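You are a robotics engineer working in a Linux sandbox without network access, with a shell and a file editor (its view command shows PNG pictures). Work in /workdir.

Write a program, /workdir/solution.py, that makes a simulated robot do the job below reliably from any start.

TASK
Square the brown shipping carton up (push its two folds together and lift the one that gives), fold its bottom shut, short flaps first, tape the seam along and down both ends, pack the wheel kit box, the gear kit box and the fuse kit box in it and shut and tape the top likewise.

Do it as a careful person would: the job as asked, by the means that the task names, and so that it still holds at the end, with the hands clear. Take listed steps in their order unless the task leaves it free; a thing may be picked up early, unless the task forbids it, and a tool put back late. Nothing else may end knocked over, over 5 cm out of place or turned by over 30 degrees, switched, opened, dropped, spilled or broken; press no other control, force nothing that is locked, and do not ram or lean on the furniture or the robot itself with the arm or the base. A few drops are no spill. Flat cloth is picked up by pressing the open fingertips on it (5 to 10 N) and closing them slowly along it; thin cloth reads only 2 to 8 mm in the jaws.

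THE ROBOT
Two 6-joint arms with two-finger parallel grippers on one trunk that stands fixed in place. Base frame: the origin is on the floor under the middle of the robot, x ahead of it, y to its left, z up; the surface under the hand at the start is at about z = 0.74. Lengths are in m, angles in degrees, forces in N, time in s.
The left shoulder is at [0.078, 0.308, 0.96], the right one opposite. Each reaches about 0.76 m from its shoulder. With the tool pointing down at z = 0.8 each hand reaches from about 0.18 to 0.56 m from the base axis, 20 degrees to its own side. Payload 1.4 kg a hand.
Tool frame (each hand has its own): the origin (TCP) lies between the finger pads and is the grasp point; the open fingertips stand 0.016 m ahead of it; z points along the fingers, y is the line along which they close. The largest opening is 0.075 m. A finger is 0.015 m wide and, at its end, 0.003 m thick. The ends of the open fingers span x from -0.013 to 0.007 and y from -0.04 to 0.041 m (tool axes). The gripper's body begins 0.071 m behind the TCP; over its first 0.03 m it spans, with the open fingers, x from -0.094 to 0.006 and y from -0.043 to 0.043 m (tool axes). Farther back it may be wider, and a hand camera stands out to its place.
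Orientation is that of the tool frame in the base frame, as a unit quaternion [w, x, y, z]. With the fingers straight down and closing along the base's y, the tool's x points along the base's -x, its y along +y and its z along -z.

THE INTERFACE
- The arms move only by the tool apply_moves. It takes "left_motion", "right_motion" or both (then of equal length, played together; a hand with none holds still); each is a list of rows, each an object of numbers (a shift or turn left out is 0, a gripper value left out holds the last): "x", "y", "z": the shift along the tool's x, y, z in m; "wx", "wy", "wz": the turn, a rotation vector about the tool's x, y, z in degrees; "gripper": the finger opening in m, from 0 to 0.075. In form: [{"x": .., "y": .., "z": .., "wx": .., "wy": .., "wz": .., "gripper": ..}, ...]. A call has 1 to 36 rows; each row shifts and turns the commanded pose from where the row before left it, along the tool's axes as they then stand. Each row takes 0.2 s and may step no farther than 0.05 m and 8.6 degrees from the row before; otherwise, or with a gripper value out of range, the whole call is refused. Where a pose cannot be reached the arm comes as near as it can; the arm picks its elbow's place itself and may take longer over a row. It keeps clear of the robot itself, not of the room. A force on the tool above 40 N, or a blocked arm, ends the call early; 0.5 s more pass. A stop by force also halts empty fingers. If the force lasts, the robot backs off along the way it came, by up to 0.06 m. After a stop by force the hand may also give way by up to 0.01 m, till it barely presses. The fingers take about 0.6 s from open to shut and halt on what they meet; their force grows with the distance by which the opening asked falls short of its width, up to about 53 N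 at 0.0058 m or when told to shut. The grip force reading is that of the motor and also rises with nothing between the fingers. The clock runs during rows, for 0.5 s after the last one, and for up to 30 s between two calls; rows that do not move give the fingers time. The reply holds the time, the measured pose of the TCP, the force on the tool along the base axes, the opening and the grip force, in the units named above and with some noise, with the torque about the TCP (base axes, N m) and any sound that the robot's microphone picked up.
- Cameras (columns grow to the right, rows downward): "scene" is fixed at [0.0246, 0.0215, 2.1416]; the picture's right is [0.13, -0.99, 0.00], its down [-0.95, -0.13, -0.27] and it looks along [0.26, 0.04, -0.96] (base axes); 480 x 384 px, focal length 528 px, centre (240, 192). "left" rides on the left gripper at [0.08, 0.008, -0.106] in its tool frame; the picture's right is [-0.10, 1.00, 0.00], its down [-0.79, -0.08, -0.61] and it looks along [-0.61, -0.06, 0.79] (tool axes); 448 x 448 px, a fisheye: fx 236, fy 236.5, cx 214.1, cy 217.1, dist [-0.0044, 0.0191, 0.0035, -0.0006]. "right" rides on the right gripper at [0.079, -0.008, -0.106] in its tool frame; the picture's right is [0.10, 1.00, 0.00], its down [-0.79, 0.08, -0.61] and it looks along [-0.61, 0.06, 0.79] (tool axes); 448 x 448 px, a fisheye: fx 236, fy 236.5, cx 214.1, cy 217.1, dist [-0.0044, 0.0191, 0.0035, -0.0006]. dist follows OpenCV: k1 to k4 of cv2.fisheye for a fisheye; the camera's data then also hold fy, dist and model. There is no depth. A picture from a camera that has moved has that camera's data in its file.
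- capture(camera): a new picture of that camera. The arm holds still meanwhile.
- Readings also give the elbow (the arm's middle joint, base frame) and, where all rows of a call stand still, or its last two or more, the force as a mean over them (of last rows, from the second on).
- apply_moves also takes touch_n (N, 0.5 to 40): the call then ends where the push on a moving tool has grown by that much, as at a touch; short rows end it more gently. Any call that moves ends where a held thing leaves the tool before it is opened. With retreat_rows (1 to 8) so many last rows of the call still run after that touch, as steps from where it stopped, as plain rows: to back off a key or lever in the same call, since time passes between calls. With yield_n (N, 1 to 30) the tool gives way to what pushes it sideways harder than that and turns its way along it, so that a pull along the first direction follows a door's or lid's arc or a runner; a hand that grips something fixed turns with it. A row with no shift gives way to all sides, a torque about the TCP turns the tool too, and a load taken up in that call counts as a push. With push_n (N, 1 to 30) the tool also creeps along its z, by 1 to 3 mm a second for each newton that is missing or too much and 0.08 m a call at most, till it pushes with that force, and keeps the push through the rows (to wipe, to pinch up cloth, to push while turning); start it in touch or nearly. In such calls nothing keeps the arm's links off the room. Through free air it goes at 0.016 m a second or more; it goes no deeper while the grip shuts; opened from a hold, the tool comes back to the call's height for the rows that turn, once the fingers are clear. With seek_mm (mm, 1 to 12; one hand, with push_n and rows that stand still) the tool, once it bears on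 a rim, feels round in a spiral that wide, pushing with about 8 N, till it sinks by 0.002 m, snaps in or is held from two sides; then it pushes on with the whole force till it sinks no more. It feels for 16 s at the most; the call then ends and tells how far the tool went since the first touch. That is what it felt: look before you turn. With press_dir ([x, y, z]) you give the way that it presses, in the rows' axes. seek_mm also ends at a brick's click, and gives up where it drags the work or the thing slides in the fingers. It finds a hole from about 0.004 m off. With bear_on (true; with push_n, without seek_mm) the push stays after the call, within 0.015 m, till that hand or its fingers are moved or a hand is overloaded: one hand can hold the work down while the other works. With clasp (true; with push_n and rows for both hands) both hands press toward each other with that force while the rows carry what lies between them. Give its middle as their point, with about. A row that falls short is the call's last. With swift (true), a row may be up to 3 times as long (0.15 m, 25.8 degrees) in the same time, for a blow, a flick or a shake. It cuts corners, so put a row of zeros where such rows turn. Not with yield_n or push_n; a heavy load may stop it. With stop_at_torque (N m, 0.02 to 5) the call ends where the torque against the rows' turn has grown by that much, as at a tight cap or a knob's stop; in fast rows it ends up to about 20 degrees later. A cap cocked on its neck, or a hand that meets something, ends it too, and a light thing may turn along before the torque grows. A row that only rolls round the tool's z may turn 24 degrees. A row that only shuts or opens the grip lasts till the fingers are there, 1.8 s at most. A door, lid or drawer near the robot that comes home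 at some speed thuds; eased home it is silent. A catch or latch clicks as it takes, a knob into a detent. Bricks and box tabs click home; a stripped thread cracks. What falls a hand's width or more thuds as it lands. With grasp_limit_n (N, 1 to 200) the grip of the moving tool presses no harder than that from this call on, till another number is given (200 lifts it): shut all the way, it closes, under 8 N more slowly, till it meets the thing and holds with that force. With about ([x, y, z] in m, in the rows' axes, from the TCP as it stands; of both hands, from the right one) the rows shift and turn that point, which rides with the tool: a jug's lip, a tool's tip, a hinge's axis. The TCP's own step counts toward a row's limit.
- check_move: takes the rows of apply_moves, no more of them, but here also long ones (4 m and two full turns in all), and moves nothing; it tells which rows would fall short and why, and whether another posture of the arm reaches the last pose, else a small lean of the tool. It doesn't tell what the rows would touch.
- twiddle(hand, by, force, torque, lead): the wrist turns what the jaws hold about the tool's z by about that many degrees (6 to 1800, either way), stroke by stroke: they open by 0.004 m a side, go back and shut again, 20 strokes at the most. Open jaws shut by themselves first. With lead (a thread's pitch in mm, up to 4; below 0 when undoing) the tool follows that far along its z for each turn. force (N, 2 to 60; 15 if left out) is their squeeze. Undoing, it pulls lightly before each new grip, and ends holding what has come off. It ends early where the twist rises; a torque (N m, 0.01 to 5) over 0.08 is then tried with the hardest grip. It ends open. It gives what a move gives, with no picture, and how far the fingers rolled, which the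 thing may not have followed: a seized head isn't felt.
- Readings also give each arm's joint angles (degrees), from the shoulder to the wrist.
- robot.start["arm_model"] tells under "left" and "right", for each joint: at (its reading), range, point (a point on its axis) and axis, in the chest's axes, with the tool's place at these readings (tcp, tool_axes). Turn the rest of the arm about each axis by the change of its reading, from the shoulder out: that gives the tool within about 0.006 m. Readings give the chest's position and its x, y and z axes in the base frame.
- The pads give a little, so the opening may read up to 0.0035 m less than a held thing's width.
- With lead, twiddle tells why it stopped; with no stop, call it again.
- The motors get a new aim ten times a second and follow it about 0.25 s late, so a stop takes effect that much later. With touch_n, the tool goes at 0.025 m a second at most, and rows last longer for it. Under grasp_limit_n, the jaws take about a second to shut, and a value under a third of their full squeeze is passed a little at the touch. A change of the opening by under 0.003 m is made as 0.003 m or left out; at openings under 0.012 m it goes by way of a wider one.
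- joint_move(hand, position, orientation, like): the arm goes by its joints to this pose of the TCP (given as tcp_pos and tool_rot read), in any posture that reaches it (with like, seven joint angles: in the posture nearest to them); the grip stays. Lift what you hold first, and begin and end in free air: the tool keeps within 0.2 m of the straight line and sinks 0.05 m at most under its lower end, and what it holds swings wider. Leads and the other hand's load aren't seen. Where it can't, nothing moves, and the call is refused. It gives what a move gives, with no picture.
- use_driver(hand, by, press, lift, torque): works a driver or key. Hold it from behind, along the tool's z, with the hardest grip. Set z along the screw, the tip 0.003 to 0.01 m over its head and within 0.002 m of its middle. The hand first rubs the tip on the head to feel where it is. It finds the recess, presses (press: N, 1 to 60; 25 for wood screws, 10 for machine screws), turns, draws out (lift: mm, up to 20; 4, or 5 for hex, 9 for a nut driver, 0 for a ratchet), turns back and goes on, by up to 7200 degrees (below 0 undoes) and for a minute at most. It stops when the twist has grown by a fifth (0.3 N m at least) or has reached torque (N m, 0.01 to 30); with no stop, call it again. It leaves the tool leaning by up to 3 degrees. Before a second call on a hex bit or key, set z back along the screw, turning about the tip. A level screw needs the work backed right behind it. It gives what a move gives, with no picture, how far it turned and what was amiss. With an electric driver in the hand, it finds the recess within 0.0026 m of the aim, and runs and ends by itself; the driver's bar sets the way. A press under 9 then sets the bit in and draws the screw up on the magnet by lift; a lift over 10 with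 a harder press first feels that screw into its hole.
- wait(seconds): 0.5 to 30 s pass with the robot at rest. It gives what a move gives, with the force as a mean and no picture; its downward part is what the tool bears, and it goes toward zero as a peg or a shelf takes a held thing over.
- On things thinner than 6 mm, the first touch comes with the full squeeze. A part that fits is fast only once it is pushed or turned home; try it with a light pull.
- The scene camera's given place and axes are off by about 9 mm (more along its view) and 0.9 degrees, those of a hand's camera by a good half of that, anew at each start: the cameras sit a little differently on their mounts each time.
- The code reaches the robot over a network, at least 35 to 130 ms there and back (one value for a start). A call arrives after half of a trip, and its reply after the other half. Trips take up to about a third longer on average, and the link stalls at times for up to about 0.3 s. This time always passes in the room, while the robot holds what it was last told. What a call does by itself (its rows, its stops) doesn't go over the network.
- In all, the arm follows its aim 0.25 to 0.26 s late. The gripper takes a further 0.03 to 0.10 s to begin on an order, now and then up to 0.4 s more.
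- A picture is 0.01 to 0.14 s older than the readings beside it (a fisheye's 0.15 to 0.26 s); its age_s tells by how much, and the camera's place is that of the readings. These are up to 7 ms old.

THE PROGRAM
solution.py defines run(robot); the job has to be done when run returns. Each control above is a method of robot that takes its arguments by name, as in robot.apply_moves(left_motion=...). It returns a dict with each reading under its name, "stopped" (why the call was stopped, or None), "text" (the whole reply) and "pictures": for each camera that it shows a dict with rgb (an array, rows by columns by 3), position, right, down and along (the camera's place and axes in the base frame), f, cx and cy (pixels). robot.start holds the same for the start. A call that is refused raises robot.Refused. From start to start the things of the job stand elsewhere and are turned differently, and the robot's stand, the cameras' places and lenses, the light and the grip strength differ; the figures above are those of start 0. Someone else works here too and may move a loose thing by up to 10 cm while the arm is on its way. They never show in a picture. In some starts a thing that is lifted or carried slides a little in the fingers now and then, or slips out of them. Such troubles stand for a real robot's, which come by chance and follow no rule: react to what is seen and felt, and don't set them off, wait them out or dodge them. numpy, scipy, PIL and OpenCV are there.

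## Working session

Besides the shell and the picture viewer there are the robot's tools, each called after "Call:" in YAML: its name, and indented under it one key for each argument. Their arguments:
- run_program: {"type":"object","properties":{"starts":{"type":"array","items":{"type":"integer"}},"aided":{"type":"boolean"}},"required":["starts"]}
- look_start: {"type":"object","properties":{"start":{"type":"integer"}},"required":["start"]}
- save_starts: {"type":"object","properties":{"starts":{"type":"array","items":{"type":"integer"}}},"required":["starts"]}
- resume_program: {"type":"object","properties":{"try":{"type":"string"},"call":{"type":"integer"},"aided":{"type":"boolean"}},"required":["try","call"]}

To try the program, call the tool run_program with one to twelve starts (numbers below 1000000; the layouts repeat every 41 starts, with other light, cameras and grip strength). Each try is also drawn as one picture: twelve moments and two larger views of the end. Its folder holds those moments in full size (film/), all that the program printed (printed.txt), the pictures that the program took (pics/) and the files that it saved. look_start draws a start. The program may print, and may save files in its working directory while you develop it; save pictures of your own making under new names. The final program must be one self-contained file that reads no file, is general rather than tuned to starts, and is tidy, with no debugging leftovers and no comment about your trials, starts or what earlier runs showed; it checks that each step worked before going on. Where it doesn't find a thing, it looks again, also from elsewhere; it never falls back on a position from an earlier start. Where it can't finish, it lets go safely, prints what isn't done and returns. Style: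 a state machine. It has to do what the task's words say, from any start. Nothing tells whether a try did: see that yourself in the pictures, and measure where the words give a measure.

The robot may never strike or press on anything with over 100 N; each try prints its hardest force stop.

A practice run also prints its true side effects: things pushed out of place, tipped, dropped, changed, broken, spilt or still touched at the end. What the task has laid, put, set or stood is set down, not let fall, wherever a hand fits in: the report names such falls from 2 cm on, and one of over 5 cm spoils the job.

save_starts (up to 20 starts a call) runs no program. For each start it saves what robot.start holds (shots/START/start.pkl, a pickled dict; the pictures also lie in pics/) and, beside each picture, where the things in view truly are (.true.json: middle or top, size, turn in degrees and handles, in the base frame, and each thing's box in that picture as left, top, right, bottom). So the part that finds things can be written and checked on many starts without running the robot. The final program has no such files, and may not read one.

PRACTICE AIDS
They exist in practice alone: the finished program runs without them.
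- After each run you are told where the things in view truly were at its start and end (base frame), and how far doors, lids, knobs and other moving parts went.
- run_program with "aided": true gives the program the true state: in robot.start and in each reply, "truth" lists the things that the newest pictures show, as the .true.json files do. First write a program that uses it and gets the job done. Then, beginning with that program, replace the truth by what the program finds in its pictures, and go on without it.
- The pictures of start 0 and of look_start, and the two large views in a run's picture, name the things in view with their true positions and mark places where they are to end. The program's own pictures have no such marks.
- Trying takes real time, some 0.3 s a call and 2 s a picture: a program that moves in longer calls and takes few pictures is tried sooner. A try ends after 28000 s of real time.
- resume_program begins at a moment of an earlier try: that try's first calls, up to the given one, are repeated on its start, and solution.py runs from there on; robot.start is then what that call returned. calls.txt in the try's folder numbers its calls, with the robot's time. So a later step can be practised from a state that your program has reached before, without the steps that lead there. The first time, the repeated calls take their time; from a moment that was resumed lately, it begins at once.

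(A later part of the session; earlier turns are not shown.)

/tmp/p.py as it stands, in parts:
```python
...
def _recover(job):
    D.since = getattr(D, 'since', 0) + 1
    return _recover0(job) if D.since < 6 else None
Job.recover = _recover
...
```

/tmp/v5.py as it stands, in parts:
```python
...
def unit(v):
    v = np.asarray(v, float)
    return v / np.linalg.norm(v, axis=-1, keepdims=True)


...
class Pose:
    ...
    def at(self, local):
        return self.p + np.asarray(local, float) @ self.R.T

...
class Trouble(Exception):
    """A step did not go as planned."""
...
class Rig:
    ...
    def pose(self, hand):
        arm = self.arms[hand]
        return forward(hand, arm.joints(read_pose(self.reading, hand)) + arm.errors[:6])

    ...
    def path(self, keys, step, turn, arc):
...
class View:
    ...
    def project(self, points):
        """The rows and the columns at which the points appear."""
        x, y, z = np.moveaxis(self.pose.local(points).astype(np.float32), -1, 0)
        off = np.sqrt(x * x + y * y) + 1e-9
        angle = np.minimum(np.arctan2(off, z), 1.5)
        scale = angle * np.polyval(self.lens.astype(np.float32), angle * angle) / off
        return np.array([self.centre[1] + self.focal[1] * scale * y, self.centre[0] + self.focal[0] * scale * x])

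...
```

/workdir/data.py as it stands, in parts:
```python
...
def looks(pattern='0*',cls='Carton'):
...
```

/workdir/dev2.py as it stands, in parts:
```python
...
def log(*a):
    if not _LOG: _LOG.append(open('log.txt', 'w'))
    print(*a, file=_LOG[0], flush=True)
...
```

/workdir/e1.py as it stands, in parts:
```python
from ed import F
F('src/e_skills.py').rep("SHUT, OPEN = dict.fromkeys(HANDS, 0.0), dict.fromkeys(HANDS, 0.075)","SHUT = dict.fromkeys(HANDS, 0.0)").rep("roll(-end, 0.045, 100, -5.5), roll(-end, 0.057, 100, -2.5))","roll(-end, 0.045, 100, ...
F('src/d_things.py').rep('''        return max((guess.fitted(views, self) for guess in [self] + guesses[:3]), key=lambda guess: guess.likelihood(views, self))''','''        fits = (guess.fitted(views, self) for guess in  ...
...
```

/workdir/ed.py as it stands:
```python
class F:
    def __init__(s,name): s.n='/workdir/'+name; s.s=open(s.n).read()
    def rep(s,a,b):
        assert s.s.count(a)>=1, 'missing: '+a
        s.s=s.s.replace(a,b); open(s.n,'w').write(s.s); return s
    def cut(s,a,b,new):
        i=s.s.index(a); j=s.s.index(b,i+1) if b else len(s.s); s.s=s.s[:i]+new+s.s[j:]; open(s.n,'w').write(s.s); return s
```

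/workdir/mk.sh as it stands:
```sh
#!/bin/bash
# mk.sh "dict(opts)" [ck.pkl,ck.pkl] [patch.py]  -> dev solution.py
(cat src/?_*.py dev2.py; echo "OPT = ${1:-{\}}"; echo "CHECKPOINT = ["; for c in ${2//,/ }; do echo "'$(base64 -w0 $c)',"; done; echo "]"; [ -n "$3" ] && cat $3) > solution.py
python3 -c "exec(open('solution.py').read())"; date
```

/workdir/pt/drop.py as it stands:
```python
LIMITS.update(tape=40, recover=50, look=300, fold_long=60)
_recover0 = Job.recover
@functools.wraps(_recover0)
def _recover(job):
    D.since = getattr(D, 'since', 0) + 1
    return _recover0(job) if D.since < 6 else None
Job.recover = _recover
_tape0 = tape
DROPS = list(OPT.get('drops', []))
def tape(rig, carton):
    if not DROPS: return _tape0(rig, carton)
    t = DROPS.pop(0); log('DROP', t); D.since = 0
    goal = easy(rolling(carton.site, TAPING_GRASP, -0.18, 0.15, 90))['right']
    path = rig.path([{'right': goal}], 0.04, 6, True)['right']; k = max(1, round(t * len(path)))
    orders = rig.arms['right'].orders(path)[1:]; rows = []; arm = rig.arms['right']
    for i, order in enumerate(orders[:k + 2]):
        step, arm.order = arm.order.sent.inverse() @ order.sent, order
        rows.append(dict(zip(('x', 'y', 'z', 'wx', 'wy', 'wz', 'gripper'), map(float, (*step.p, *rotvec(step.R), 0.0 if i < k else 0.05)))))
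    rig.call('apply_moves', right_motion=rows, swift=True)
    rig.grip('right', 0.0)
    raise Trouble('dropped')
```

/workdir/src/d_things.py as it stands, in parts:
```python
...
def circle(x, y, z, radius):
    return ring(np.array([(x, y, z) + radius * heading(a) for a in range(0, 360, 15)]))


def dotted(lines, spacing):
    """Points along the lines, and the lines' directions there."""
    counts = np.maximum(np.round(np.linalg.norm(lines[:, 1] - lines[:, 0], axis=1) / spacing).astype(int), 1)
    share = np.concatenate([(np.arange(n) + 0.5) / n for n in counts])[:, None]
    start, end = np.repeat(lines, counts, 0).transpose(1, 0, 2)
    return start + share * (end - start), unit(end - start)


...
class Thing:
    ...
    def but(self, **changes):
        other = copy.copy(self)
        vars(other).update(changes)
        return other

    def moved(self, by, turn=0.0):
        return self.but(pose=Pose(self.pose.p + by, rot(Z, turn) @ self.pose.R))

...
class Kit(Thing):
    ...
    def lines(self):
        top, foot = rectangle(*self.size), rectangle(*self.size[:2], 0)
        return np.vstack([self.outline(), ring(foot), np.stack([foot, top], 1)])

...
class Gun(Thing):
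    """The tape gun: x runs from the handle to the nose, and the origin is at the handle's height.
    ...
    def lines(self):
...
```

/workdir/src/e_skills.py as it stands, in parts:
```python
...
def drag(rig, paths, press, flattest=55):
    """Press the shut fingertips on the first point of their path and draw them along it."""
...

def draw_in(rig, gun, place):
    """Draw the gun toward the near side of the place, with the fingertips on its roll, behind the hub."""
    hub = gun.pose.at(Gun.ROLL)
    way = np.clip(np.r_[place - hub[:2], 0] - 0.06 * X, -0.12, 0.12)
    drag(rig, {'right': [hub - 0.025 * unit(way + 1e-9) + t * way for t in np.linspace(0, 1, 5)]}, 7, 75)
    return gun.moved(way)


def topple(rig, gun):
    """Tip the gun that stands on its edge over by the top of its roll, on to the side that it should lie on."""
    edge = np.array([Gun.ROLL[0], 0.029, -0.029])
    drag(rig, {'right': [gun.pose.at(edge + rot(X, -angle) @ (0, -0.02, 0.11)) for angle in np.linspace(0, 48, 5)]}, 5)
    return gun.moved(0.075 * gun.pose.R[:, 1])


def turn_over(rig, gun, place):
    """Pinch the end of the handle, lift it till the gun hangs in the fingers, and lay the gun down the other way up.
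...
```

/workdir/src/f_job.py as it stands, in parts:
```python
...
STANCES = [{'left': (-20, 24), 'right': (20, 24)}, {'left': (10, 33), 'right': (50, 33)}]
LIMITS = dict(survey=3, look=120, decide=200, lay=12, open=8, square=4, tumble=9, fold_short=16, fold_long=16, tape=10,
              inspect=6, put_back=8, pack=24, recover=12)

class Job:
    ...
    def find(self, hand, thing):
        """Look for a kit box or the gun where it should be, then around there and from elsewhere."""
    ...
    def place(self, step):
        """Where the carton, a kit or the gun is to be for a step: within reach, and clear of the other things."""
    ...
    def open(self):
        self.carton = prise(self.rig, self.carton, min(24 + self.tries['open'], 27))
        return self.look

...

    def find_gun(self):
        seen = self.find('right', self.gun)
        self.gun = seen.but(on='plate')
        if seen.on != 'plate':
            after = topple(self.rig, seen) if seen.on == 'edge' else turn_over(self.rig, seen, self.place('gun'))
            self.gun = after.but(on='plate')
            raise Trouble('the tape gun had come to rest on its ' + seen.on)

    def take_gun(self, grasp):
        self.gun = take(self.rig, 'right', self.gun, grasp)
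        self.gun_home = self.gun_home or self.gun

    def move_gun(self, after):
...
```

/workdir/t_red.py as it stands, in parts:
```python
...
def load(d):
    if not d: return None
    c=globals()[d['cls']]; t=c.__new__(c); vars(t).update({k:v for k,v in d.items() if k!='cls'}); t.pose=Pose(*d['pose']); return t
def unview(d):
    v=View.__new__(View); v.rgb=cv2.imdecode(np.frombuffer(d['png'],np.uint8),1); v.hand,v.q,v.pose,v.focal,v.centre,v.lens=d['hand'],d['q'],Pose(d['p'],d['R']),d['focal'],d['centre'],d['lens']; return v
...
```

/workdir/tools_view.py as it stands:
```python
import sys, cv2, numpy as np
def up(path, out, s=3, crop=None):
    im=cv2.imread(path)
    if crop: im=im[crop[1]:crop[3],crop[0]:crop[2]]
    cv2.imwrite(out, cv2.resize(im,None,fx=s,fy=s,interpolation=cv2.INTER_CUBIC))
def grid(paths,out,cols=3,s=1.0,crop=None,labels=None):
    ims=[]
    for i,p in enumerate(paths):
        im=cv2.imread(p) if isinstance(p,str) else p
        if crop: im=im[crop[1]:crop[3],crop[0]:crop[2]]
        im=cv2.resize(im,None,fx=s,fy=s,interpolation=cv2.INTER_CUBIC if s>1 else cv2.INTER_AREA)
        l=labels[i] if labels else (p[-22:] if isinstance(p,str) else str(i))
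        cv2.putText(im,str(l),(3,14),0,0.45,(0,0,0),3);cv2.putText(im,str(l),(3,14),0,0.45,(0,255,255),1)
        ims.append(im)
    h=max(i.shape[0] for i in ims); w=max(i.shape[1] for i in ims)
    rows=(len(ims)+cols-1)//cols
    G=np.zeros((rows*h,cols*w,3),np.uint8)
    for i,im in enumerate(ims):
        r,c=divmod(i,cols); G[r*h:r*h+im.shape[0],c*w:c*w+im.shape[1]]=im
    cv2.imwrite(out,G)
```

Call:
resume_program:
  try: "085_start209"
  call: 455
  aided: true

```text
start 209: the program ran to its end; ended at 1332 s after 127 calls; force stops 0; side effects: order carton back top is still touched; order carton front top is still touched; picture: runs/090_start209/film.png
truly, at the start (base frame, m): brown shipping carton middle [0.508, -0.215, 0.742], turned -91.0 degrees; wheel kit box middle [0.475, 0.135, 0.765], turned -90.0 degrees; brown shipping carton inside top [0.463, -0.215, 0.818], turned -91.0 degrees; gear kit box middle [0.567, 0.135, 0.768], turned -90.0 degrees; fuse kit box middle [0.387, 0.135, 0.762], turned -90.0 degrees; oak board middle [0.4, 0.39, 0.865], turned -90.0 degrees; brown shipping carton left bottom flap middle [0.423, -0.179, 0.748], turned to 0.0 degrees (shut 90.0, open 0.0); brown shipping carton front bottom flap middle [0.419, -0.214, 0.742], turned to 0.0 degrees (shut 90.0, open 0.0); brown shipping carton left wall middle [0.508, -0.18, 0.748], turned to 2.0 degrees (shut 90.0, open 0.0); brown shipping carton back bottom flap middle [0.417, -0.364, 0.751], turned to 0.0 degrees (shut 90.0, open 0.0); battery lead middle [0.494, 0.573, 0.854], turned -90.0 degrees; brown shipping carton back wall middle [0.506, -0.365, 0.751], turned to 178.0 degrees (shut 90.0, open 0.0); sanding block middle [0.56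, 0.35, 0.865], turned -90.0 degrees; battery lead middle [0.53, 0.573, 0.854], turned -90.0 degrees; brown shipping carton left top flap middle [0.593, -0.181, 0.748], turned to 0.0 degrees (shut 90.0, open 0.0); brown shipping carton front top flap middle [0.597, -0.216, 0.742], turned to 0.0 degrees (shut 90.0, open 0.0)
truly, at the end (base frame, m): brown shipping carton middle [0.491, -0.094, 0.792], turned -52.0 degrees; gear kit box middle [0.403, -0.167, 0.767], turned -44.0 degrees; brown shipping carton left top flap middle [0.386, -0.083, 0.839], turned to 90.0 degrees (shut 90.0, open 0.0); brown shipping carton back top flap middle [0.401, -0.167, 0.843], turned to 90.3 degrees (shut 90.0, open 0.0); brown shipping carton front top flap middle [0.461, -0.118, 0.843], turned to 90.3 degrees (shut 90.0, open 0.0); brown shipping carton left wall middle [0.363, -0.054, 0.792], turned to 89.0 degrees (shut 90.0, open 0.0); red tape gun middle [0.51, -0.529, 0.767], turned 122.0 degrees; brown shipping carton back wall middle [0.371, -0.19, 0.792], turned to 91.0 degrees (shut 90.0, open 0.0); brown shipping carton right top flap middle [0.476, -0.201, 0.839], turned to 90.0 degrees (shut 90.0, open 0.0); brown shipping carton right bottom flap middle [0.476, -0.201, 0.745], turned to 89.7 degrees (shut 90.0, open 0.0); brown shipping carton right wall middle [0.499, -0.231, 0.792], turned to 89.0 degrees (shut 90.0, open 0.0); order board middle [0.475, 0.135, 0.744], turned -90.0 degrees; carton leaflet middle [0.744, -0.015, 0.873], turned -86.0 degrees
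truly, parts that move: brown shipping carton left bottom flap turns from 90 (shut) to 0 (open) degrees: 0 at the start, 0 to 0 on the way, 0 at the end; brown shipping carton front bottom flap turns from 90 (shut) to 0 (open) degrees: 0 at the start, 0 to 0 on the way, 0 at the end; brown shipping carton left wall turns from 90 (shut) to 0 (open) degrees: 2 at the start, 2 to 89.2 on the way, 89 at the end; brown shipping carton back bottom flap turns from 90 (shut) to 0 (open) degrees: 0 at the start, 0 to 90 on the way, 90 at the end; brown shipping carton back wall turns from 90 (shut) to 0 (open) degrees: 178 at the start, 90.8 to 178 on the way, 91 at the end; brown shipping carton left top flap turns from 90 (shut) to 0 (open) degrees: 0 at the start, 0 to 90 on the way, 90 at the end; brown shipping carton front top flap turns from 90 (shut) to 0 (open) degrees: 0 at the start, 0 to 90.3 on the way, 90.3 at the end; brown shipping carton back top flap turns from 90 (shut) to 0 (open) degrees: 53.2 at the start, 53.2 to 90.3 on the way, 90.3 at the end
tape: stopped in row 26 (right hand): the arm was blocked (hand on something outside); the commanded pose is now the measured one
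tape: stopped in row 21 (right hand): the arm was blocked (hand on something outside); the commanded pose is now the measured one
tape: dropped
tape: the fingertips cannot reach there
tape: stopped in row 22 (right hand): the arm was blocked (hand on something outside); the commanded pose is now the measured one
tape: the tape gun had come to rest on its roll
tape: stopped in row 21 (right hand): the arm was blocked (hand on something outside); the commanded pose is now the measured one
tape: the tape gun had come to rest on its roll
```

```bash
cd /workdir; sed -n '/DROP 0.2/,$p' runs/090_start209/log.txt | grep -v "hold_shut\|views_of\|withdraw\|r car\|== fold_long\|f tap\|r tap\|== " | cut -c1-130; grep -B3 "DROP 0.2" runs/090_start209/log.txt | cut -c1-130
```

```text
DROP 0.2
   >> #520 thud
!! tape: dropped
  c tap [0.741 -0.527 0.763] y66 tilt176 e[26 31] -2 fit0.58
!! tape: the fingertips cannot reach there
  c tap [0.741 -0.527 0.763] y66 tilt176 e[17 15] 1 fit0.54
  . #541 drag:7 r p[0.790 -0.470 0.847] e[3 -1 12] er[0 -1 0] F[-4 0 3] ff[0 0 0] g0
   >> #542 stopped in row 22 (right hand): the arm was blocked (hand on something outside); the commanded pose is now the measured
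  . #542 drag:8 r p[0.661 -0.504 0.783] e[-7 -11 -2] er[1 -1 -2] F[1 0 0] ff[4 1 7] g0
!! tape: stopped in row 22 (right hand): the arm was blocked (hand on something outside); the commanded pose is now the measured o
  c tap [0.681 -0.546 0.763] y106 tilt176 e[15 16] -1 fit0.53
  . #555 drag:7 r p[0.698 -0.495 0.836] e[-3 2 1] er[0 1 0] F[-8 3 2] ff[0 0 0] g0
  . #556 drag:8 r p[0.552 -0.492 0.743] e[-30 6 -42] er[2 6 0] F[8 -2 0] ff[4 0 7] g0
  . #557 drag:9 r p[0.587 -0.498 0.845] e[5 0 0] er[0 -1 0] F[-1 0 -4] ff[0 0 0] g0
!! tape: the tape gun had come to rest on its roll
  c tap [0.656 -0.562 0.763] y110 tilt175 e[18 16] -1 fit0.55
  . #568 drag:7 r p[0.670 -0.515 0.833] e[-7 3 -2] er[1 2 0] F[-1 0 1] ff[0 0 0] g0
   >> #569 stopped in row 21 (right hand): the arm was blocked (hand on something outside); the commanded pose is now the measured
  . #569 drag:8 r p[0.564 -0.505 0.789] e[7 -3 4] er[-1 -2 1] F[0 -1 1] ff[4 -1 7] g0
!! tape: stopped in row 21 (right hand): the arm was blocked (hand on something outside); the commanded pose is now the measured o
  c tap [0.606 -0.547 0.765] y177 tilt180 e[16 12] 1 fit0.54
  . #582 drag:7 r p[0.605 -0.556 0.839] e[-2 -2 4] er[0 0 -1] F[-7 5 -1] ff[0 0 0] g0
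  . #583 drag:8 r p[0.503 -0.517 0.797] e[15 -10 12] er[-3 -4 0] F[6 -2 10] ff[4 -1 7] g0
  . #584 drag:9 r p[0.495 -0.511 0.850] e[7 -4 5] er[-1 -2 0] F[0 1 -2] ff[0 0 0] g0
!! tape: the tape gun had come to rest on its roll
  c tap [0.496 -0.521 0.765] y44 e[13 11] 1 fit0.75
  . #517 take:7 r p[0.489 -0.557 0.753] e[-1 -4 3] er[0 0 0] F[0 -1 2] ff[0 0 0] g75
  . #519 tape:7 r p[0.489 -0.528 0.946] e[-1 -4 -4] er[-1 0 0] F[0 0 -8] ff[0 0 -4] g22
DROP 0.2
```

```bash
cd /workdir && export OMP_NUM_THREADS=1 && python3 - <<'EOF'
from ed import F
f=F('src/e_skills.py')
f.rep("t * way for t in np.linspace(0, 1, 5)]}, 7, 75)","t * way for t in np.linspace(0, 1, 5)]}, 5.5, 80)")
f=F('src/f_job.py')
f.cut('    def find_gun(self):','    def take_gun','''    def find_gun(self):
        """Find the gun, and get it back on its plate if a slip has left it otherwise."""
        for _ in range(6):
            seen = self.find('right', self.gun)
            self.gun = seen.but(on='plate')
            if seen.on == 'plate':
                return
            after = topple(self.rig, seen) if seen.on == 'edge' else turn_over(self.rig, seen, self.place('gun'))
            self.gun = after.but(on='plate')
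        raise Trouble('the tape gun stays on its ' + seen.on)

''')
f.rep("fold_long=16, tape=10,","fold_long=20, tape=14,").rep("recover=12","recover=16")
EOF
cat pt/far.py pt/drop.py > /tmp/p.py; ./mk.sh "dict(drops=[0.2,0.4,0.6,0.8,0.95,0.3,0.5,0.1])" "" /tmp/p.py
```

```text
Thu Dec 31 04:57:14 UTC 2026
```

Call:
resume_program:
  try: "085_start209"
  call: 455
  aided: true

```text
start 209: the program ran to its end; ended at 1714 s after 235 calls; force stops 0; side effects: order carton back top is still touched; order carton front top is still touched; picture: runs/091_start209/film.png
truly, at the start (base frame, m): brown shipping carton middle [0.508, -0.215, 0.742], turned -91.0 degrees; wheel kit box middle [0.475, 0.135, 0.765], turned -90.0 degrees; brown shipping carton inside top [0.463, -0.215, 0.818], turned -91.0 degrees; gear kit box middle [0.567, 0.135, 0.768], turned -90.0 degrees; fuse kit box middle [0.387, 0.135, 0.762], turned -90.0 degrees; oak board middle [0.4, 0.39, 0.865], turned -90.0 degrees; brown shipping carton left bottom flap middle [0.423, -0.179, 0.748], turned to 0.0 degrees (shut 90.0, open 0.0); brown shipping carton front bottom flap middle [0.419, -0.214, 0.742], turned to 0.0 degrees (shut 90.0, open 0.0); brown shipping carton left wall middle [0.508, -0.18, 0.748], turned to 2.0 degrees (shut 90.0, open 0.0); brown shipping carton back bottom flap middle [0.417, -0.364, 0.751], turned to 0.0 degrees (shut 90.0, open 0.0); battery lead middle [0.494, 0.573, 0.854], turned -90.0 degrees; brown shipping carton back wall middle [0.506, -0.365, 0.751], turned to 178.0 degrees (shut 90.0, open 0.0); sanding block middle [0.56, 0.35, 0.865], turned -90.0 degrees; battery lead middle [0.53, 0.573, 0.854], turned -90.0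 degrees; brown shipping carton left top flap middle [0.593, -0.181, 0.748], turned to 0.0 degrees (shut 90.0, open 0.0); brown shipping carton front top flap middle [0.597, -0.216, 0.742], turned to 0.0 degrees (shut 90.0, open 0.0)
truly, at the end (base frame, m): brown shipping carton middle [0.493, -0.095, 0.792], turned -52.0 degrees; gear kit box middle [0.404, -0.168, 0.767], turned -45.0 degrees; brown shipping carton left top flap middle [0.388, -0.085, 0.839], turned to 90.0 degrees (shut 90.0, open 0.0); brown shipping carton back top flap middle [0.403, -0.168, 0.843], turned to 90.3 degrees (shut 90.0, open 0.0); brown shipping carton front top flap middle [0.462, -0.119, 0.843], turned to 90.3 degrees (shut 90.0, open 0.0); brown shipping carton left wall middle [0.364, -0.055, 0.792], turned to 88.9 degrees (shut 90.0, open 0.0); brown shipping carton back wall middle [0.373, -0.191, 0.792], turned to 91.1 degrees (shut 90.0, open 0.0); brown shipping carton right top flap middle [0.477, -0.202, 0.839], turned to 90.0 degrees (shut 90.0, open 0.0); red tape gun middle [0.691, -0.541, 0.767], turned 130.0 degrees; brown shipping carton right bottom flap middle [0.477, -0.202, 0.745], turned to 89.7 degrees (shut 90.0, open 0.0); brown shipping carton right wall middle [0.501, -0.232, 0.792], turned to 88.9 degrees (shut 90.0, open 0.0); order board middle [0.475, 0.135, 0.744], turned -90.0 degrees; carton leaflet middle [0.744, -0.015, 0.873], turned -86.0 degrees
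truly, parts that move: brown shipping carton left bottom flap turns from 90 (shut) to 0 (open) degrees: 0 at the start, 0 to 0 on the way, 0 at the end; brown shipping carton front bottom flap turns from 90 (shut) to 0 (open) degrees: 0 at the start, 0 to 0 on the way, 0 at the end; brown shipping carton left wall turns from 90 (shut) to 0 (open) degrees: 2 at the start, 2 to 89.2 on the way, 88.9 at the end; brown shipping carton back bottom flap turns from 90 (shut) to 0 (open) degrees: 0 at the start, 0 to 90 on the way, 90 at the end; brown shipping carton back wall turns from 90 (shut) to 0 (open) degrees: 178 at the start, 90.8 to 178 on the way, 91.1 at the end; brown shipping carton left top flap turns from 90 (shut) to 0 (open) degrees: 0 at the start, 0 to 90 on the way, 90 at the end; brown shipping carton front top flap turns from 90 (shut) to 0 (open) degrees: 0 at the start, 0 to 90.3 on the way, 90.3 at the end; brown shipping carton back top flap turns from 90 (shut) to 0 (open) degrees: 53.2 at the start, 53.2 to 90.3 on the way, 90.3 at the end
tape: dropped
tape: the tape gun stays on its roll
tape: the tape gun stays on its roll
tape: the tape gun stays on its roll
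tape: the tape gun stays on its roll
tape: the tape gun stays on its roll
```

```bash
cd /workdir; cat runs/091_start209/log.txt | grep -v "hold_shut\|views_of\|withdraw\|r car\|== fold_long\|f tap\|r tap\|== \|drag:9\|take:\|release\|lower" | cut -c1-130 | head -50
```

```text
  c tap [0.783 -0.426 0.765] y103 e[4 16] -1 fit0.69
  . #468 drag:7 r p[0.783 -0.356 0.833] e[-3 3 -2] er[2 1 -1] F[1 1 2] ff[0 0 0] g0
  . #469 drag:8 r p[0.665 -0.488 0.789] e[-1 -9 4] er[-1 -2 -1] F[6 1 3] ff[2 2 5] g0
  c tap [0.714 -0.503 0.765] y159 e[13 12] 0 fit0.71
  . #473 drag:7 r p[0.706 -0.480 0.833] e[-8 5 -2] er[1 2 0] F[0 -1 1] ff[0 0 0] g0
  . #474 drag:8 r p[0.603 -0.501 0.795] e[9 -5 10] er[-1 -3 0] F[7 0 5] ff[3 0 5] g0
  . #478 drag:7 r p[0.599 -0.504 0.834] e[-3 -1 -1] er[0 1 0] F[-11 5 -2] ff[0 0 0] g0
  . #479 drag:8 r p[0.496 -0.505 0.793] e[14 -5 8] er[-1 -4 0] F[8 -1 8] ff[3 0 5] g0
  c tap [0.493 -0.515 0.765] y160 e[15 9] -0 fit0.58
  . #488 move_gun:8 r p[0.484 -0.560 0.772] e[2 -3 10] er[-1 -1 1] F[-12 6 -4] ff[0 0 -4] g22
  c tap [0.498 -0.516 0.765] y45 e[13 10] 1 fit0.74
  . #501 tape:7 r p[0.492 -0.523 0.947] e[-1 -3 -3] er[-1 0 0] F[-1 -1 -7] ff[0 0 -4] g22
DROP 0.2
   >> #502 thud
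!! tape: dropped
  c tap [0.711 -0.491 0.763] y63 tilt176 e[22 15] -1 fit0.54
  . #513 drag:7 r p[0.760 -0.426 0.834] e[-3 2 -1] er[1 1 -1] F[1 0 2] ff[0 0 0] g0
  . #514 drag:8 r p[0.642 -0.497 0.792] e[-1 -10 7] er[-1 -2 -2] F[6 -1 3] ff[3 1 5] g0
  c tap [0.697 -0.516 0.763] y146 tilt175 e[15 12] -1 fit0.46
  . #518 drag:7 r p[0.693 -0.484 0.832] e[-7 5 -3] er[1 2 0] F[-9 3 0] ff[0 0 0] g0
  . #519 drag:8 r p[0.546 -0.489 0.742] e[-35 8 -43] er[2 8 0] F[8 -1 -2] ff[3 0 5] g0
  c tap [0.696 -0.517 0.763] y141 tilt175 e[15 14] -1 fit0.49
  . #523 drag:7 r p[0.693 -0.480 0.832] e[-8 5 -3] er[1 2 0] F[-12 4 0] ff[0 0 0] g0
  . #524 drag:8 r p[0.546 -0.488 0.742] e[-35 8 -43] er[2 8 0] F[8 -2 -1] ff[3 0 5] g0
  c tap [0.695 -0.517 0.763] y137 tilt175 e[15 14] -1 fit0.51
  . #528 drag:7 r p[0.693 -0.477 0.833] e[-8 5 -2] er[1 2 0] F[-14 4 -1] ff[0 0 0] g0
  . #529 drag:8 r p[0.547 -0.488 0.742] e[-35 8 -43] er[2 8 -1] F[8 -1 -2] ff[3 0 5] g0
  c tap [0.695 -0.519 0.763] y134 tilt175 e[14 14] -1 fit0.53
  . #533 drag:7 r p[0.691 -0.477 0.832] e[-10 5 -3] er[1 2 0] F[-12 2 0] ff[0 0 0] g0
  . #534 drag:8 r p[0.546 -0.489 0.742] e[-35 7 -43] er[2 8 -1] F[8 -2 -1] ff[3 0 5] g0
  c tap [0.695 -0.520 0.763] y133 tilt175 e[14 13] -1 fit0.54
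  . #538 drag:7 r p[0.695 -0.479 0.834] e[-7 5 -1] er[1 2 0] F[-13 3 -1] ff[0 0 0] g0
  . #539 drag:8 r p[0.547 -0.489 0.742] e[-35 7 -43] er[2 7 0] F[7 -2 -1] ff[3 0 5] g0
!! tape: the tape gun stays on its roll
  c tap [0.694 -0.522 0.763] y133 tilt175 e[12 19] -1 fit0.55
  . #551 drag:7 r p[0.693 -0.473 0.833] e[-5 6 -2] er[0 1 0] F[-11 3 0] ff[0 0 0] g0
  . #552 drag:8 r p[0.543 -0.488 0.742] e[-36 7 -43] er[2 8 -1] F[7 -2 -1] ff[3 0 5] g0
  c tap [0.695 -0.523 0.763] y132 tilt175 e[13 16] -1 fit0.55
  . #556 drag:7 r p[0.694 -0.480 0.835] e[-7 4 0] er[1 2 0] F[-10 3 0] ff[0 0 0] g0
  . #557 drag:8 r p[0.547 -0.489 0.742] e[-34 6 -43] er[2 8 0] F[7 -2 -2] ff[3 0 5] g0
  c tap [0.695 -0.524 0.763] y133 tilt175 e[15 15] -2 fit0.55
  . #561 drag:7 r p[0.701 -0.482 0.839] e[-2 5 4] er[0 1 0] F[-10 3 0] ff[0 0 0] g0
  . #562 drag:8 r p[0.549 -0.490 0.742] e[-33 7 -43] er[2 7 0] F[8 -1 -2] ff[3 0 5] g0
  c tap [0.695 -0.525 0.763] y133 tilt175 e[14 15] -2 fit0.57
  . #566 drag:7 r p[0.700 -0.485 0.836] e[-2 2 1] er[0 0 0] F[-11 4 0] ff[0 0 0] g0
  . #567 drag:8 r p[0.547 -0.489 0.742] e[-34 7 -43] er[2 8 -1] F[8 -2 -2] ff[3 0 5] g0
  c tap [0.695 -0.526 0.763] y132 tilt175 e[13 14] -1 fit0.55
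  . #571 drag:7 r p[0.694 -0.485 0.833] e[-7 4 -2] er[1 2 0] F[-13 3 -1] ff[0 0 0] g0
  . #572 drag:8 r p[0.548 -0.491 0.742] e[-34 6 -43] er[2 8 0] F[8 -1 -1] ff[3 0 5] g0
  c tap [0.695 -0.527 0.763] y132 tilt175 e[14 15] -1 fit0.56
```

```bash
cd /workdir && export OMP_NUM_THREADS=1 && python3 - <<'EOF'
from ed import F
f=F('src/e_skills.py')
f.cut('def draw_in(','def topple','''def draw_in(rig, gun, place):
    """Draw the gun toward the near side of the place, with the fingertips on its roll or behind its smooth plate."""
    spot, behind = (gun.pose.at(Gun.ROLL), 0.025) if gun.on == 'plate' else (gun.pose.at((-0.03, 0.006, 0.01)), 0.045)
    way = np.clip(np.r_[place - spot[:2], 0] - 0.06 * X, -0.12, 0.12)
    drag(rig, {'right': [spot - behind * unit(way + 1e-9) + t * way for t in np.linspace(0, 1, 5)]}, 5.5, 80)
    return gun.moved(way)


''')
F('pt/drop.py').rep("D.since < 6","D.since < 3")
EOF
cat pt/far.py pt/drop.py > /tmp/p.py; ./mk.sh "dict(drops=[0.2,0.4,0.6,0.8,0.95,0.3,0.5,0.1])" "" /tmp/p.py; cat > lg.sh <<'EOF'
#!/bin/bash
# lg.sh RUN_startN [from-regex] : short gun log
sed -n "/${2:-.}/,\$p" runs/$1/log.txt | grep -v "hold_shut\|views_of\|withdraw\|r car\|== \|f tap\|drag:[79]\|take:\|release\|lower\|tape:7" | awk '/ r tap/{r=$0; next} / c tap/{r=""} {if(r!="" && r!~/fit0.[5-9]/)print r; r=""; print}' | cut -c1-110
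EOF
chmod +x lg.sh
```

```text
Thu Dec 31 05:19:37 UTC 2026
```

Call:
resume_program:
  try: "085_start209"
  call: 455
  aided: true

```text
start 209: the program ran to its end; ended at 1370 s after 165 calls; force stops 1, the hardest at 43 N; side effects: order carton back top is still touched; order carton front top is still touched; picture: runs/092_start209/film.png
truly, at the start (base frame, m): brown shipping carton middle [0.508, -0.215, 0.742], turned -91.0 degrees; wheel kit box middle [0.475, 0.135, 0.765], turned -90.0 degrees; brown shipping carton inside top [0.463, -0.215, 0.818], turned -91.0 degrees; gear kit box middle [0.567, 0.135, 0.768], turned -90.0 degrees; fuse kit box middle [0.387, 0.135, 0.762], turned -90.0 degrees; oak board middle [0.4, 0.39, 0.865], turned -90.0 degrees; brown shipping carton left bottom flap middle [0.423, -0.179, 0.748], turned to 0.0 degrees (shut 90.0, open 0.0); brown shipping carton front bottom flap middle [0.419, -0.214, 0.742], turned to 0.0 degrees (shut 90.0, open 0.0); brown shipping carton left wall middle [0.508, -0.18, 0.748], turned to 2.0 degrees (shut 90.0, open 0.0); brown shipping carton back bottom flap middle [0.417, -0.364, 0.751], turned to 0.0 degrees (shut 90.0, open 0.0); battery lead middle [0.494, 0.573, 0.854], turned -90.0 degrees; brown shipping carton back wall middle [0.506, -0.365, 0.751], turned to 178.0 degrees (shut 90.0, open 0.0); sanding block middle [0.56, 0.35, 0.865], turned -90.0 degrees; battery lead middle [0.53, 0.573, 0.854], turned -90.0 degrees; brown shipping carton left top flap middle [0.593, -0.181, 0.748], turned to 0.0 degrees (shut 90.0, open 0.0); brown shipping carton front top flap middle [0.597, -0.216, 0.742], turned to 0.0 degrees (shut 90.0, open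 0.0)
truly, at the end (base frame, m): brown shipping carton middle [0.492, -0.094, 0.792], turned -52.0 degrees; gear kit box middle [0.404, -0.167, 0.767], turned -44.0 degrees; brown shipping carton left top flap middle [0.387, -0.083, 0.839], turned to 90.0 degrees (shut 90.0, open 0.0); brown shipping carton back top flap middle [0.402, -0.167, 0.843], turned to 90.3 degrees (shut 90.0, open 0.0); brown shipping carton front top flap middle [0.462, -0.118, 0.843], turned to 90.3 degrees (shut 90.0, open 0.0); brown shipping carton left wall middle [0.364, -0.054, 0.792], turned to 89.0 degrees (shut 90.0, open 0.0); brown shipping carton back wall middle [0.372, -0.19, 0.792], turned to 91.0 degrees (shut 90.0, open 0.0); brown shipping carton right top flap middle [0.477, -0.201, 0.839], turned to 90.0 degrees (shut 90.0, open 0.0); brown shipping carton right bottom flap middle [0.477, -0.201, 0.745], turned to 89.7 degrees (shut 90.0, open 0.0); brown shipping carton right wall middle [0.5, -0.231, 0.792], turned to 89.0 degrees (shut 90.0, open 0.0); order board middle [0.475, 0.135, 0.744], turned -90.0 degrees; carton leaflet middle [0.744, -0.015, 0.873], turned -86.0 degrees; red tape gun middle [0.453, -0.574, 0.789], turned 69.0 degrees
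truly, parts that move: brown shipping carton left bottom flap turns from 90 (shut) to 0 (open) degrees: 0 at the start, 0 to 0 on the way, 0 at the end; brown shipping carton front bottom flap turns from 90 (shut) to 0 (open) degrees: 0 at the start, 0 to 0 on the way, 0 at the end; brown shipping carton left wall turns from 90 (shut) to 0 (open) degrees: 2 at the start, 2 to 89.2 on the way, 89 at the end; brown shipping carton back bottom flap turns from 90 (shut) to 0 (open) degrees: 0 at the start, 0 to 90 on the way, 90 at the end; brown shipping carton back wall turns from 90 (shut) to 0 (open) degrees: 178 at the start, 90.8 to 178 on the way, 91 at the end; brown shipping carton left top flap turns from 90 (shut) to 0 (open) degrees: 0 at the start, 0 to 94.4 on the way, 90 at the end; brown shipping carton front top flap turns from 90 (shut) to 0 (open) degrees: 0 at the start, 0 to 90.5 on the way, 90.3 at the end; brown shipping carton back top flap turns from 90 (shut) to 0 (open) degrees: 53.2 at the start, 53.2 to 90.4 on the way, 90.3 at the end
tape: the tape gun does not come to lie ready
tape: dropped
tape: stopped in row 7 (right hand): the held thing left the tool; the commanded pose is now the measured one
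tape: dropped
tape: stopped in row 3 (right hand): the force on the tool passed its limit at 43 N (the readings are from after the stop) (hand on the other arm); the commanded pose is now the measured one
tape: an arm fell short
```

```bash
cd /workdir; ./lg.sh 092_start209
```

```text
  c tap [0.783 -0.426 0.765] y103 e[4 16] -1 fit0.67
  . #469 drag:8 r p[0.667 -0.487 0.789] e[-1 -9 4] er[-1 -2 -1] F[7 0 3] ff[2 2 5] g0
  . #474 drag:8 r p[0.595 -0.508 0.795] e[4 -11 10] er[-2 -2 -1] F[5 -2 7] ff[3 0 5] g0
  c tap [0.665 -0.522 0.765] y157 e[14 12] 0 fit0.69
  . #479 drag:8 r p[0.558 -0.505 0.794] e[12 -5 9] er[-1 -3 0] F[7 -1 5] ff[3 0 5] g0
  . #484 drag:8 r p[0.452 -0.506 0.793] e[14 -5 8] er[-1 -3 0] F[7 -2 8] ff[3 0 5] g0
  c tap [0.449 -0.515 0.765] y158 e[16 7] 1 fit0.56
  . #493 move_gun:8 r p[0.437 -0.558 0.759] e[-3 -1 -3] er[0 1 1] F[7 -5 -6] ff[0 0 -4] g22
!! tape: the tape gun does not come to lie ready
  c tap [0.453 -0.512 0.765] y43 e[14 8] 1 fit0.73
DROP 0.2
   >> #515 thud
!! tape: dropped
  c tap [0.515 -0.512 0.765] y88 e[17 10] 2 fit0.70
  . #527 drag:8 r p[0.437 -0.495 0.792] e[11 -3 7] er[-1 -2 0] F[8 0 10] ff[3 1 5] g0
  c tap [0.411 -0.546 0.765] y93 e[13 7] 1 fit0.60
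  . #536 move_gun:8 r p[0.387 -0.574 0.758] e[-1 0 -3] er[0 1 1] F[5 -6 -6] ff[0 0 -4] g22
  c tap [0.412 -0.548 0.765] y22 e[15 7] 1 fit0.74
   >> #549 stopped in row 7 (right hand): the held thing left the tool; the commanded pose is now the measured
!! tape: stopped in row 7 (right hand): the held thing left the tool; the commanded pose is now the measured o
  c tap [0.406 -0.578 0.765] y23 e[18 8] 1 fit0.71
  c tap [0.406 -0.578 0.765] y23 e[17 8] 0 fit0.64
  . #568 move_gun:8 r p[0.382 -0.582 0.758] e[-1 2 -4] er[0 1 1] F[6 -5 -6] ff[0 0 -4] g22
  c tap [0.408 -0.560 0.765] y18 e[15 8] 1 fit0.73
DROP 0.4
   >> #582 thud
!! tape: dropped
  c tap [0.453 -0.574 0.785] y69 tilt90 e[-2 -28] 4 fit0.16
  c tap [0.453 -0.574 0.785] y69 tilt90 e[-215 314] 16 fit0.57
   >> #596 stopped in row 3 (right hand): the force on the tool passed its limit at 43 N (the readings are fro
!! tape: stopped in row 3 (right hand): the force on the tool passed its limit at 43 N (the readings are from 
   >> #597 left hand out of reach, approached as far as the arm can: row 4 (row 4: the arm would meet the othe
  c tap [0.453 -0.574 0.785] y69 tilt90 e[-3 13] -19 fit0.30
  . #610 drag:8 r p[0.356 -0.352 0.817] e[7 0 -8] er[0 -1 0] F[-6 0 0] ff[-2 0 6] g0
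  c tap [0.453 -0.574 0.785] y69 tilt90 e[-6 17] -6 fit0.25
   >> #615 right hand out of reach, approached as far as the arm can: row 3 (row 3: the arm would meet the rob
  . #615 drag:8 r p[0.246 -0.319 0.877] e[-90 -5 53] er[1 1 1] F[1 2 3] ff[-2 0 6] g0
   >> #617 right hand out of reach, approached as far as the arm can: row 3 (row 3: joint 4 at its end (1 is a
  c tap [0.453 -0.574 0.785] y69 tilt90 e[-22 24] -8 fit0.30
   >> #620 right hand out of reach, approached as far as the arm can: row 3 (row 3: the arm would meet the rob
  . #620 drag:8 r p[0.148 -0.340 0.917] e[-192 -13 92] er[3 4 1] F[0 -1 3] ff[-2 0 6] g0
   >> #621 right hand out of reach, approached as far as the arm can: row 7 (row 7: joint 4 at its end (1 is a
   >> #622 right hand out of reach, approached as far as the arm can: row 1 (row 1: joint 4 at its end (1 is a
!! tape: an arm fell short
```

```bash
cd /workdir && export OMP_NUM_THREADS=1 && sed -n '/DROP 0.4/,$p' runs/092_start209/log.txt | grep "tap \|#59[4-7]" | cut -c1-120 | head -24; cat > /tmp/v.py <<'EOF'
import sys; sys.path.insert(0,'/workdir')
from t_red import *
from tools_view import grid
L=[l for l in pickle.load(open('runs/092_start209/looks.pkl','rb')) if l['prior']['cls']=='Gun' and l['how']=='checked' and l['n']>583]
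ims=[];lab=[]
for l in L[1:4]:
  for d in l['views'][-2:]:
    v=unview(d); s=load(l['seen']); im=v.rgb[...,::-1].copy()
    for r,c in v.project(dotted(s.pose.at(s.lines()),0.005)[0]).T: cv2.circle(im,(int(c),int(r)),1,(0,255,0),-1)
    ims.append(im[:300]); lab.append('%d %s %.2f'%(l['n'],s.on,s.fit))
grid(ims,'v/a.png',3,0.95,labels=lab)
EOF
python3 /tmp/v.py
```

```text
  r tap [0.453 -0.574 0.785] y69 tilt90 e[-60 259] 24 fit0.27
  f tap [0.453 -0.574 0.785] y69 tilt90 e[-2 -28] 3 fit0.16
  c tap [0.453 -0.574 0.785] y69 tilt90 e[-2 -28] 4 fit0.16
  r tap [0.453 -0.574 0.785] y69 tilt90 e[41 124] 15 fit0.07
  f tap [0.453 -0.574 0.785] y69 tilt90 e[-214 317] 16 fit0.56
  c tap [0.453 -0.574 0.785] y69 tilt90 e[-215 314] 16 fit0.57
  . #595 take:2 r p[0.344 -0.191 0.847] e[78 -54 32] er[-5 -15 -22] F[10 -33 19] ff[0 0 0] g75
   >> #596 stopped in row 3 (right hand): the force on the tool passed its limit at 43 N (the readings are from after th
  . #596 take:3 r p[0.354 -0.190 0.850] e[88 -54 49] er[-5 -19 -23] F[-4 -4 3] ff[0 0 0] g75
== recover #596 t1319
   >> #597 left hand out of reach, approached as far as the arm can: row 4 (row 4: the arm would meet the other arm; sho
  . #597 withdraw:6 l p[0.394 -0.080 0.880] e[0 -1 -88] er[1 0 0] F[1 -2 -2] ff[0 0 0] g52
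  r tap [0.453 -0.574 0.785] y69 tilt90 e[-200 263] 19 fit0.37
  f tap [0.453 -0.574 0.785] y69 tilt90 e[-3 13] -19 fit0.30
  c tap [0.453 -0.574 0.785] y69 tilt90 e[-3 13] -19 fit0.30
  r tap [0.453 -0.574 0.785] y69 tilt90 e[-217 290] 25 fit0.29
  f tap [0.453 -0.574 0.785] y69 tilt90 e[-5 17] -6 fit0.25
  c tap [0.453 -0.574 0.785] y69 tilt90 e[-6 17] -6 fit0.25
  r tap [0.453 -0.574 0.785] y69 tilt90 e[-211 283] 22 fit0.36
  f tap [0.453 -0.574 0.785] y69 tilt90 e[-22 24] -8 fit0.30
  c tap [0.453 -0.574 0.785] y69 tilt90 e[-22 24] -8 fit0.30
```

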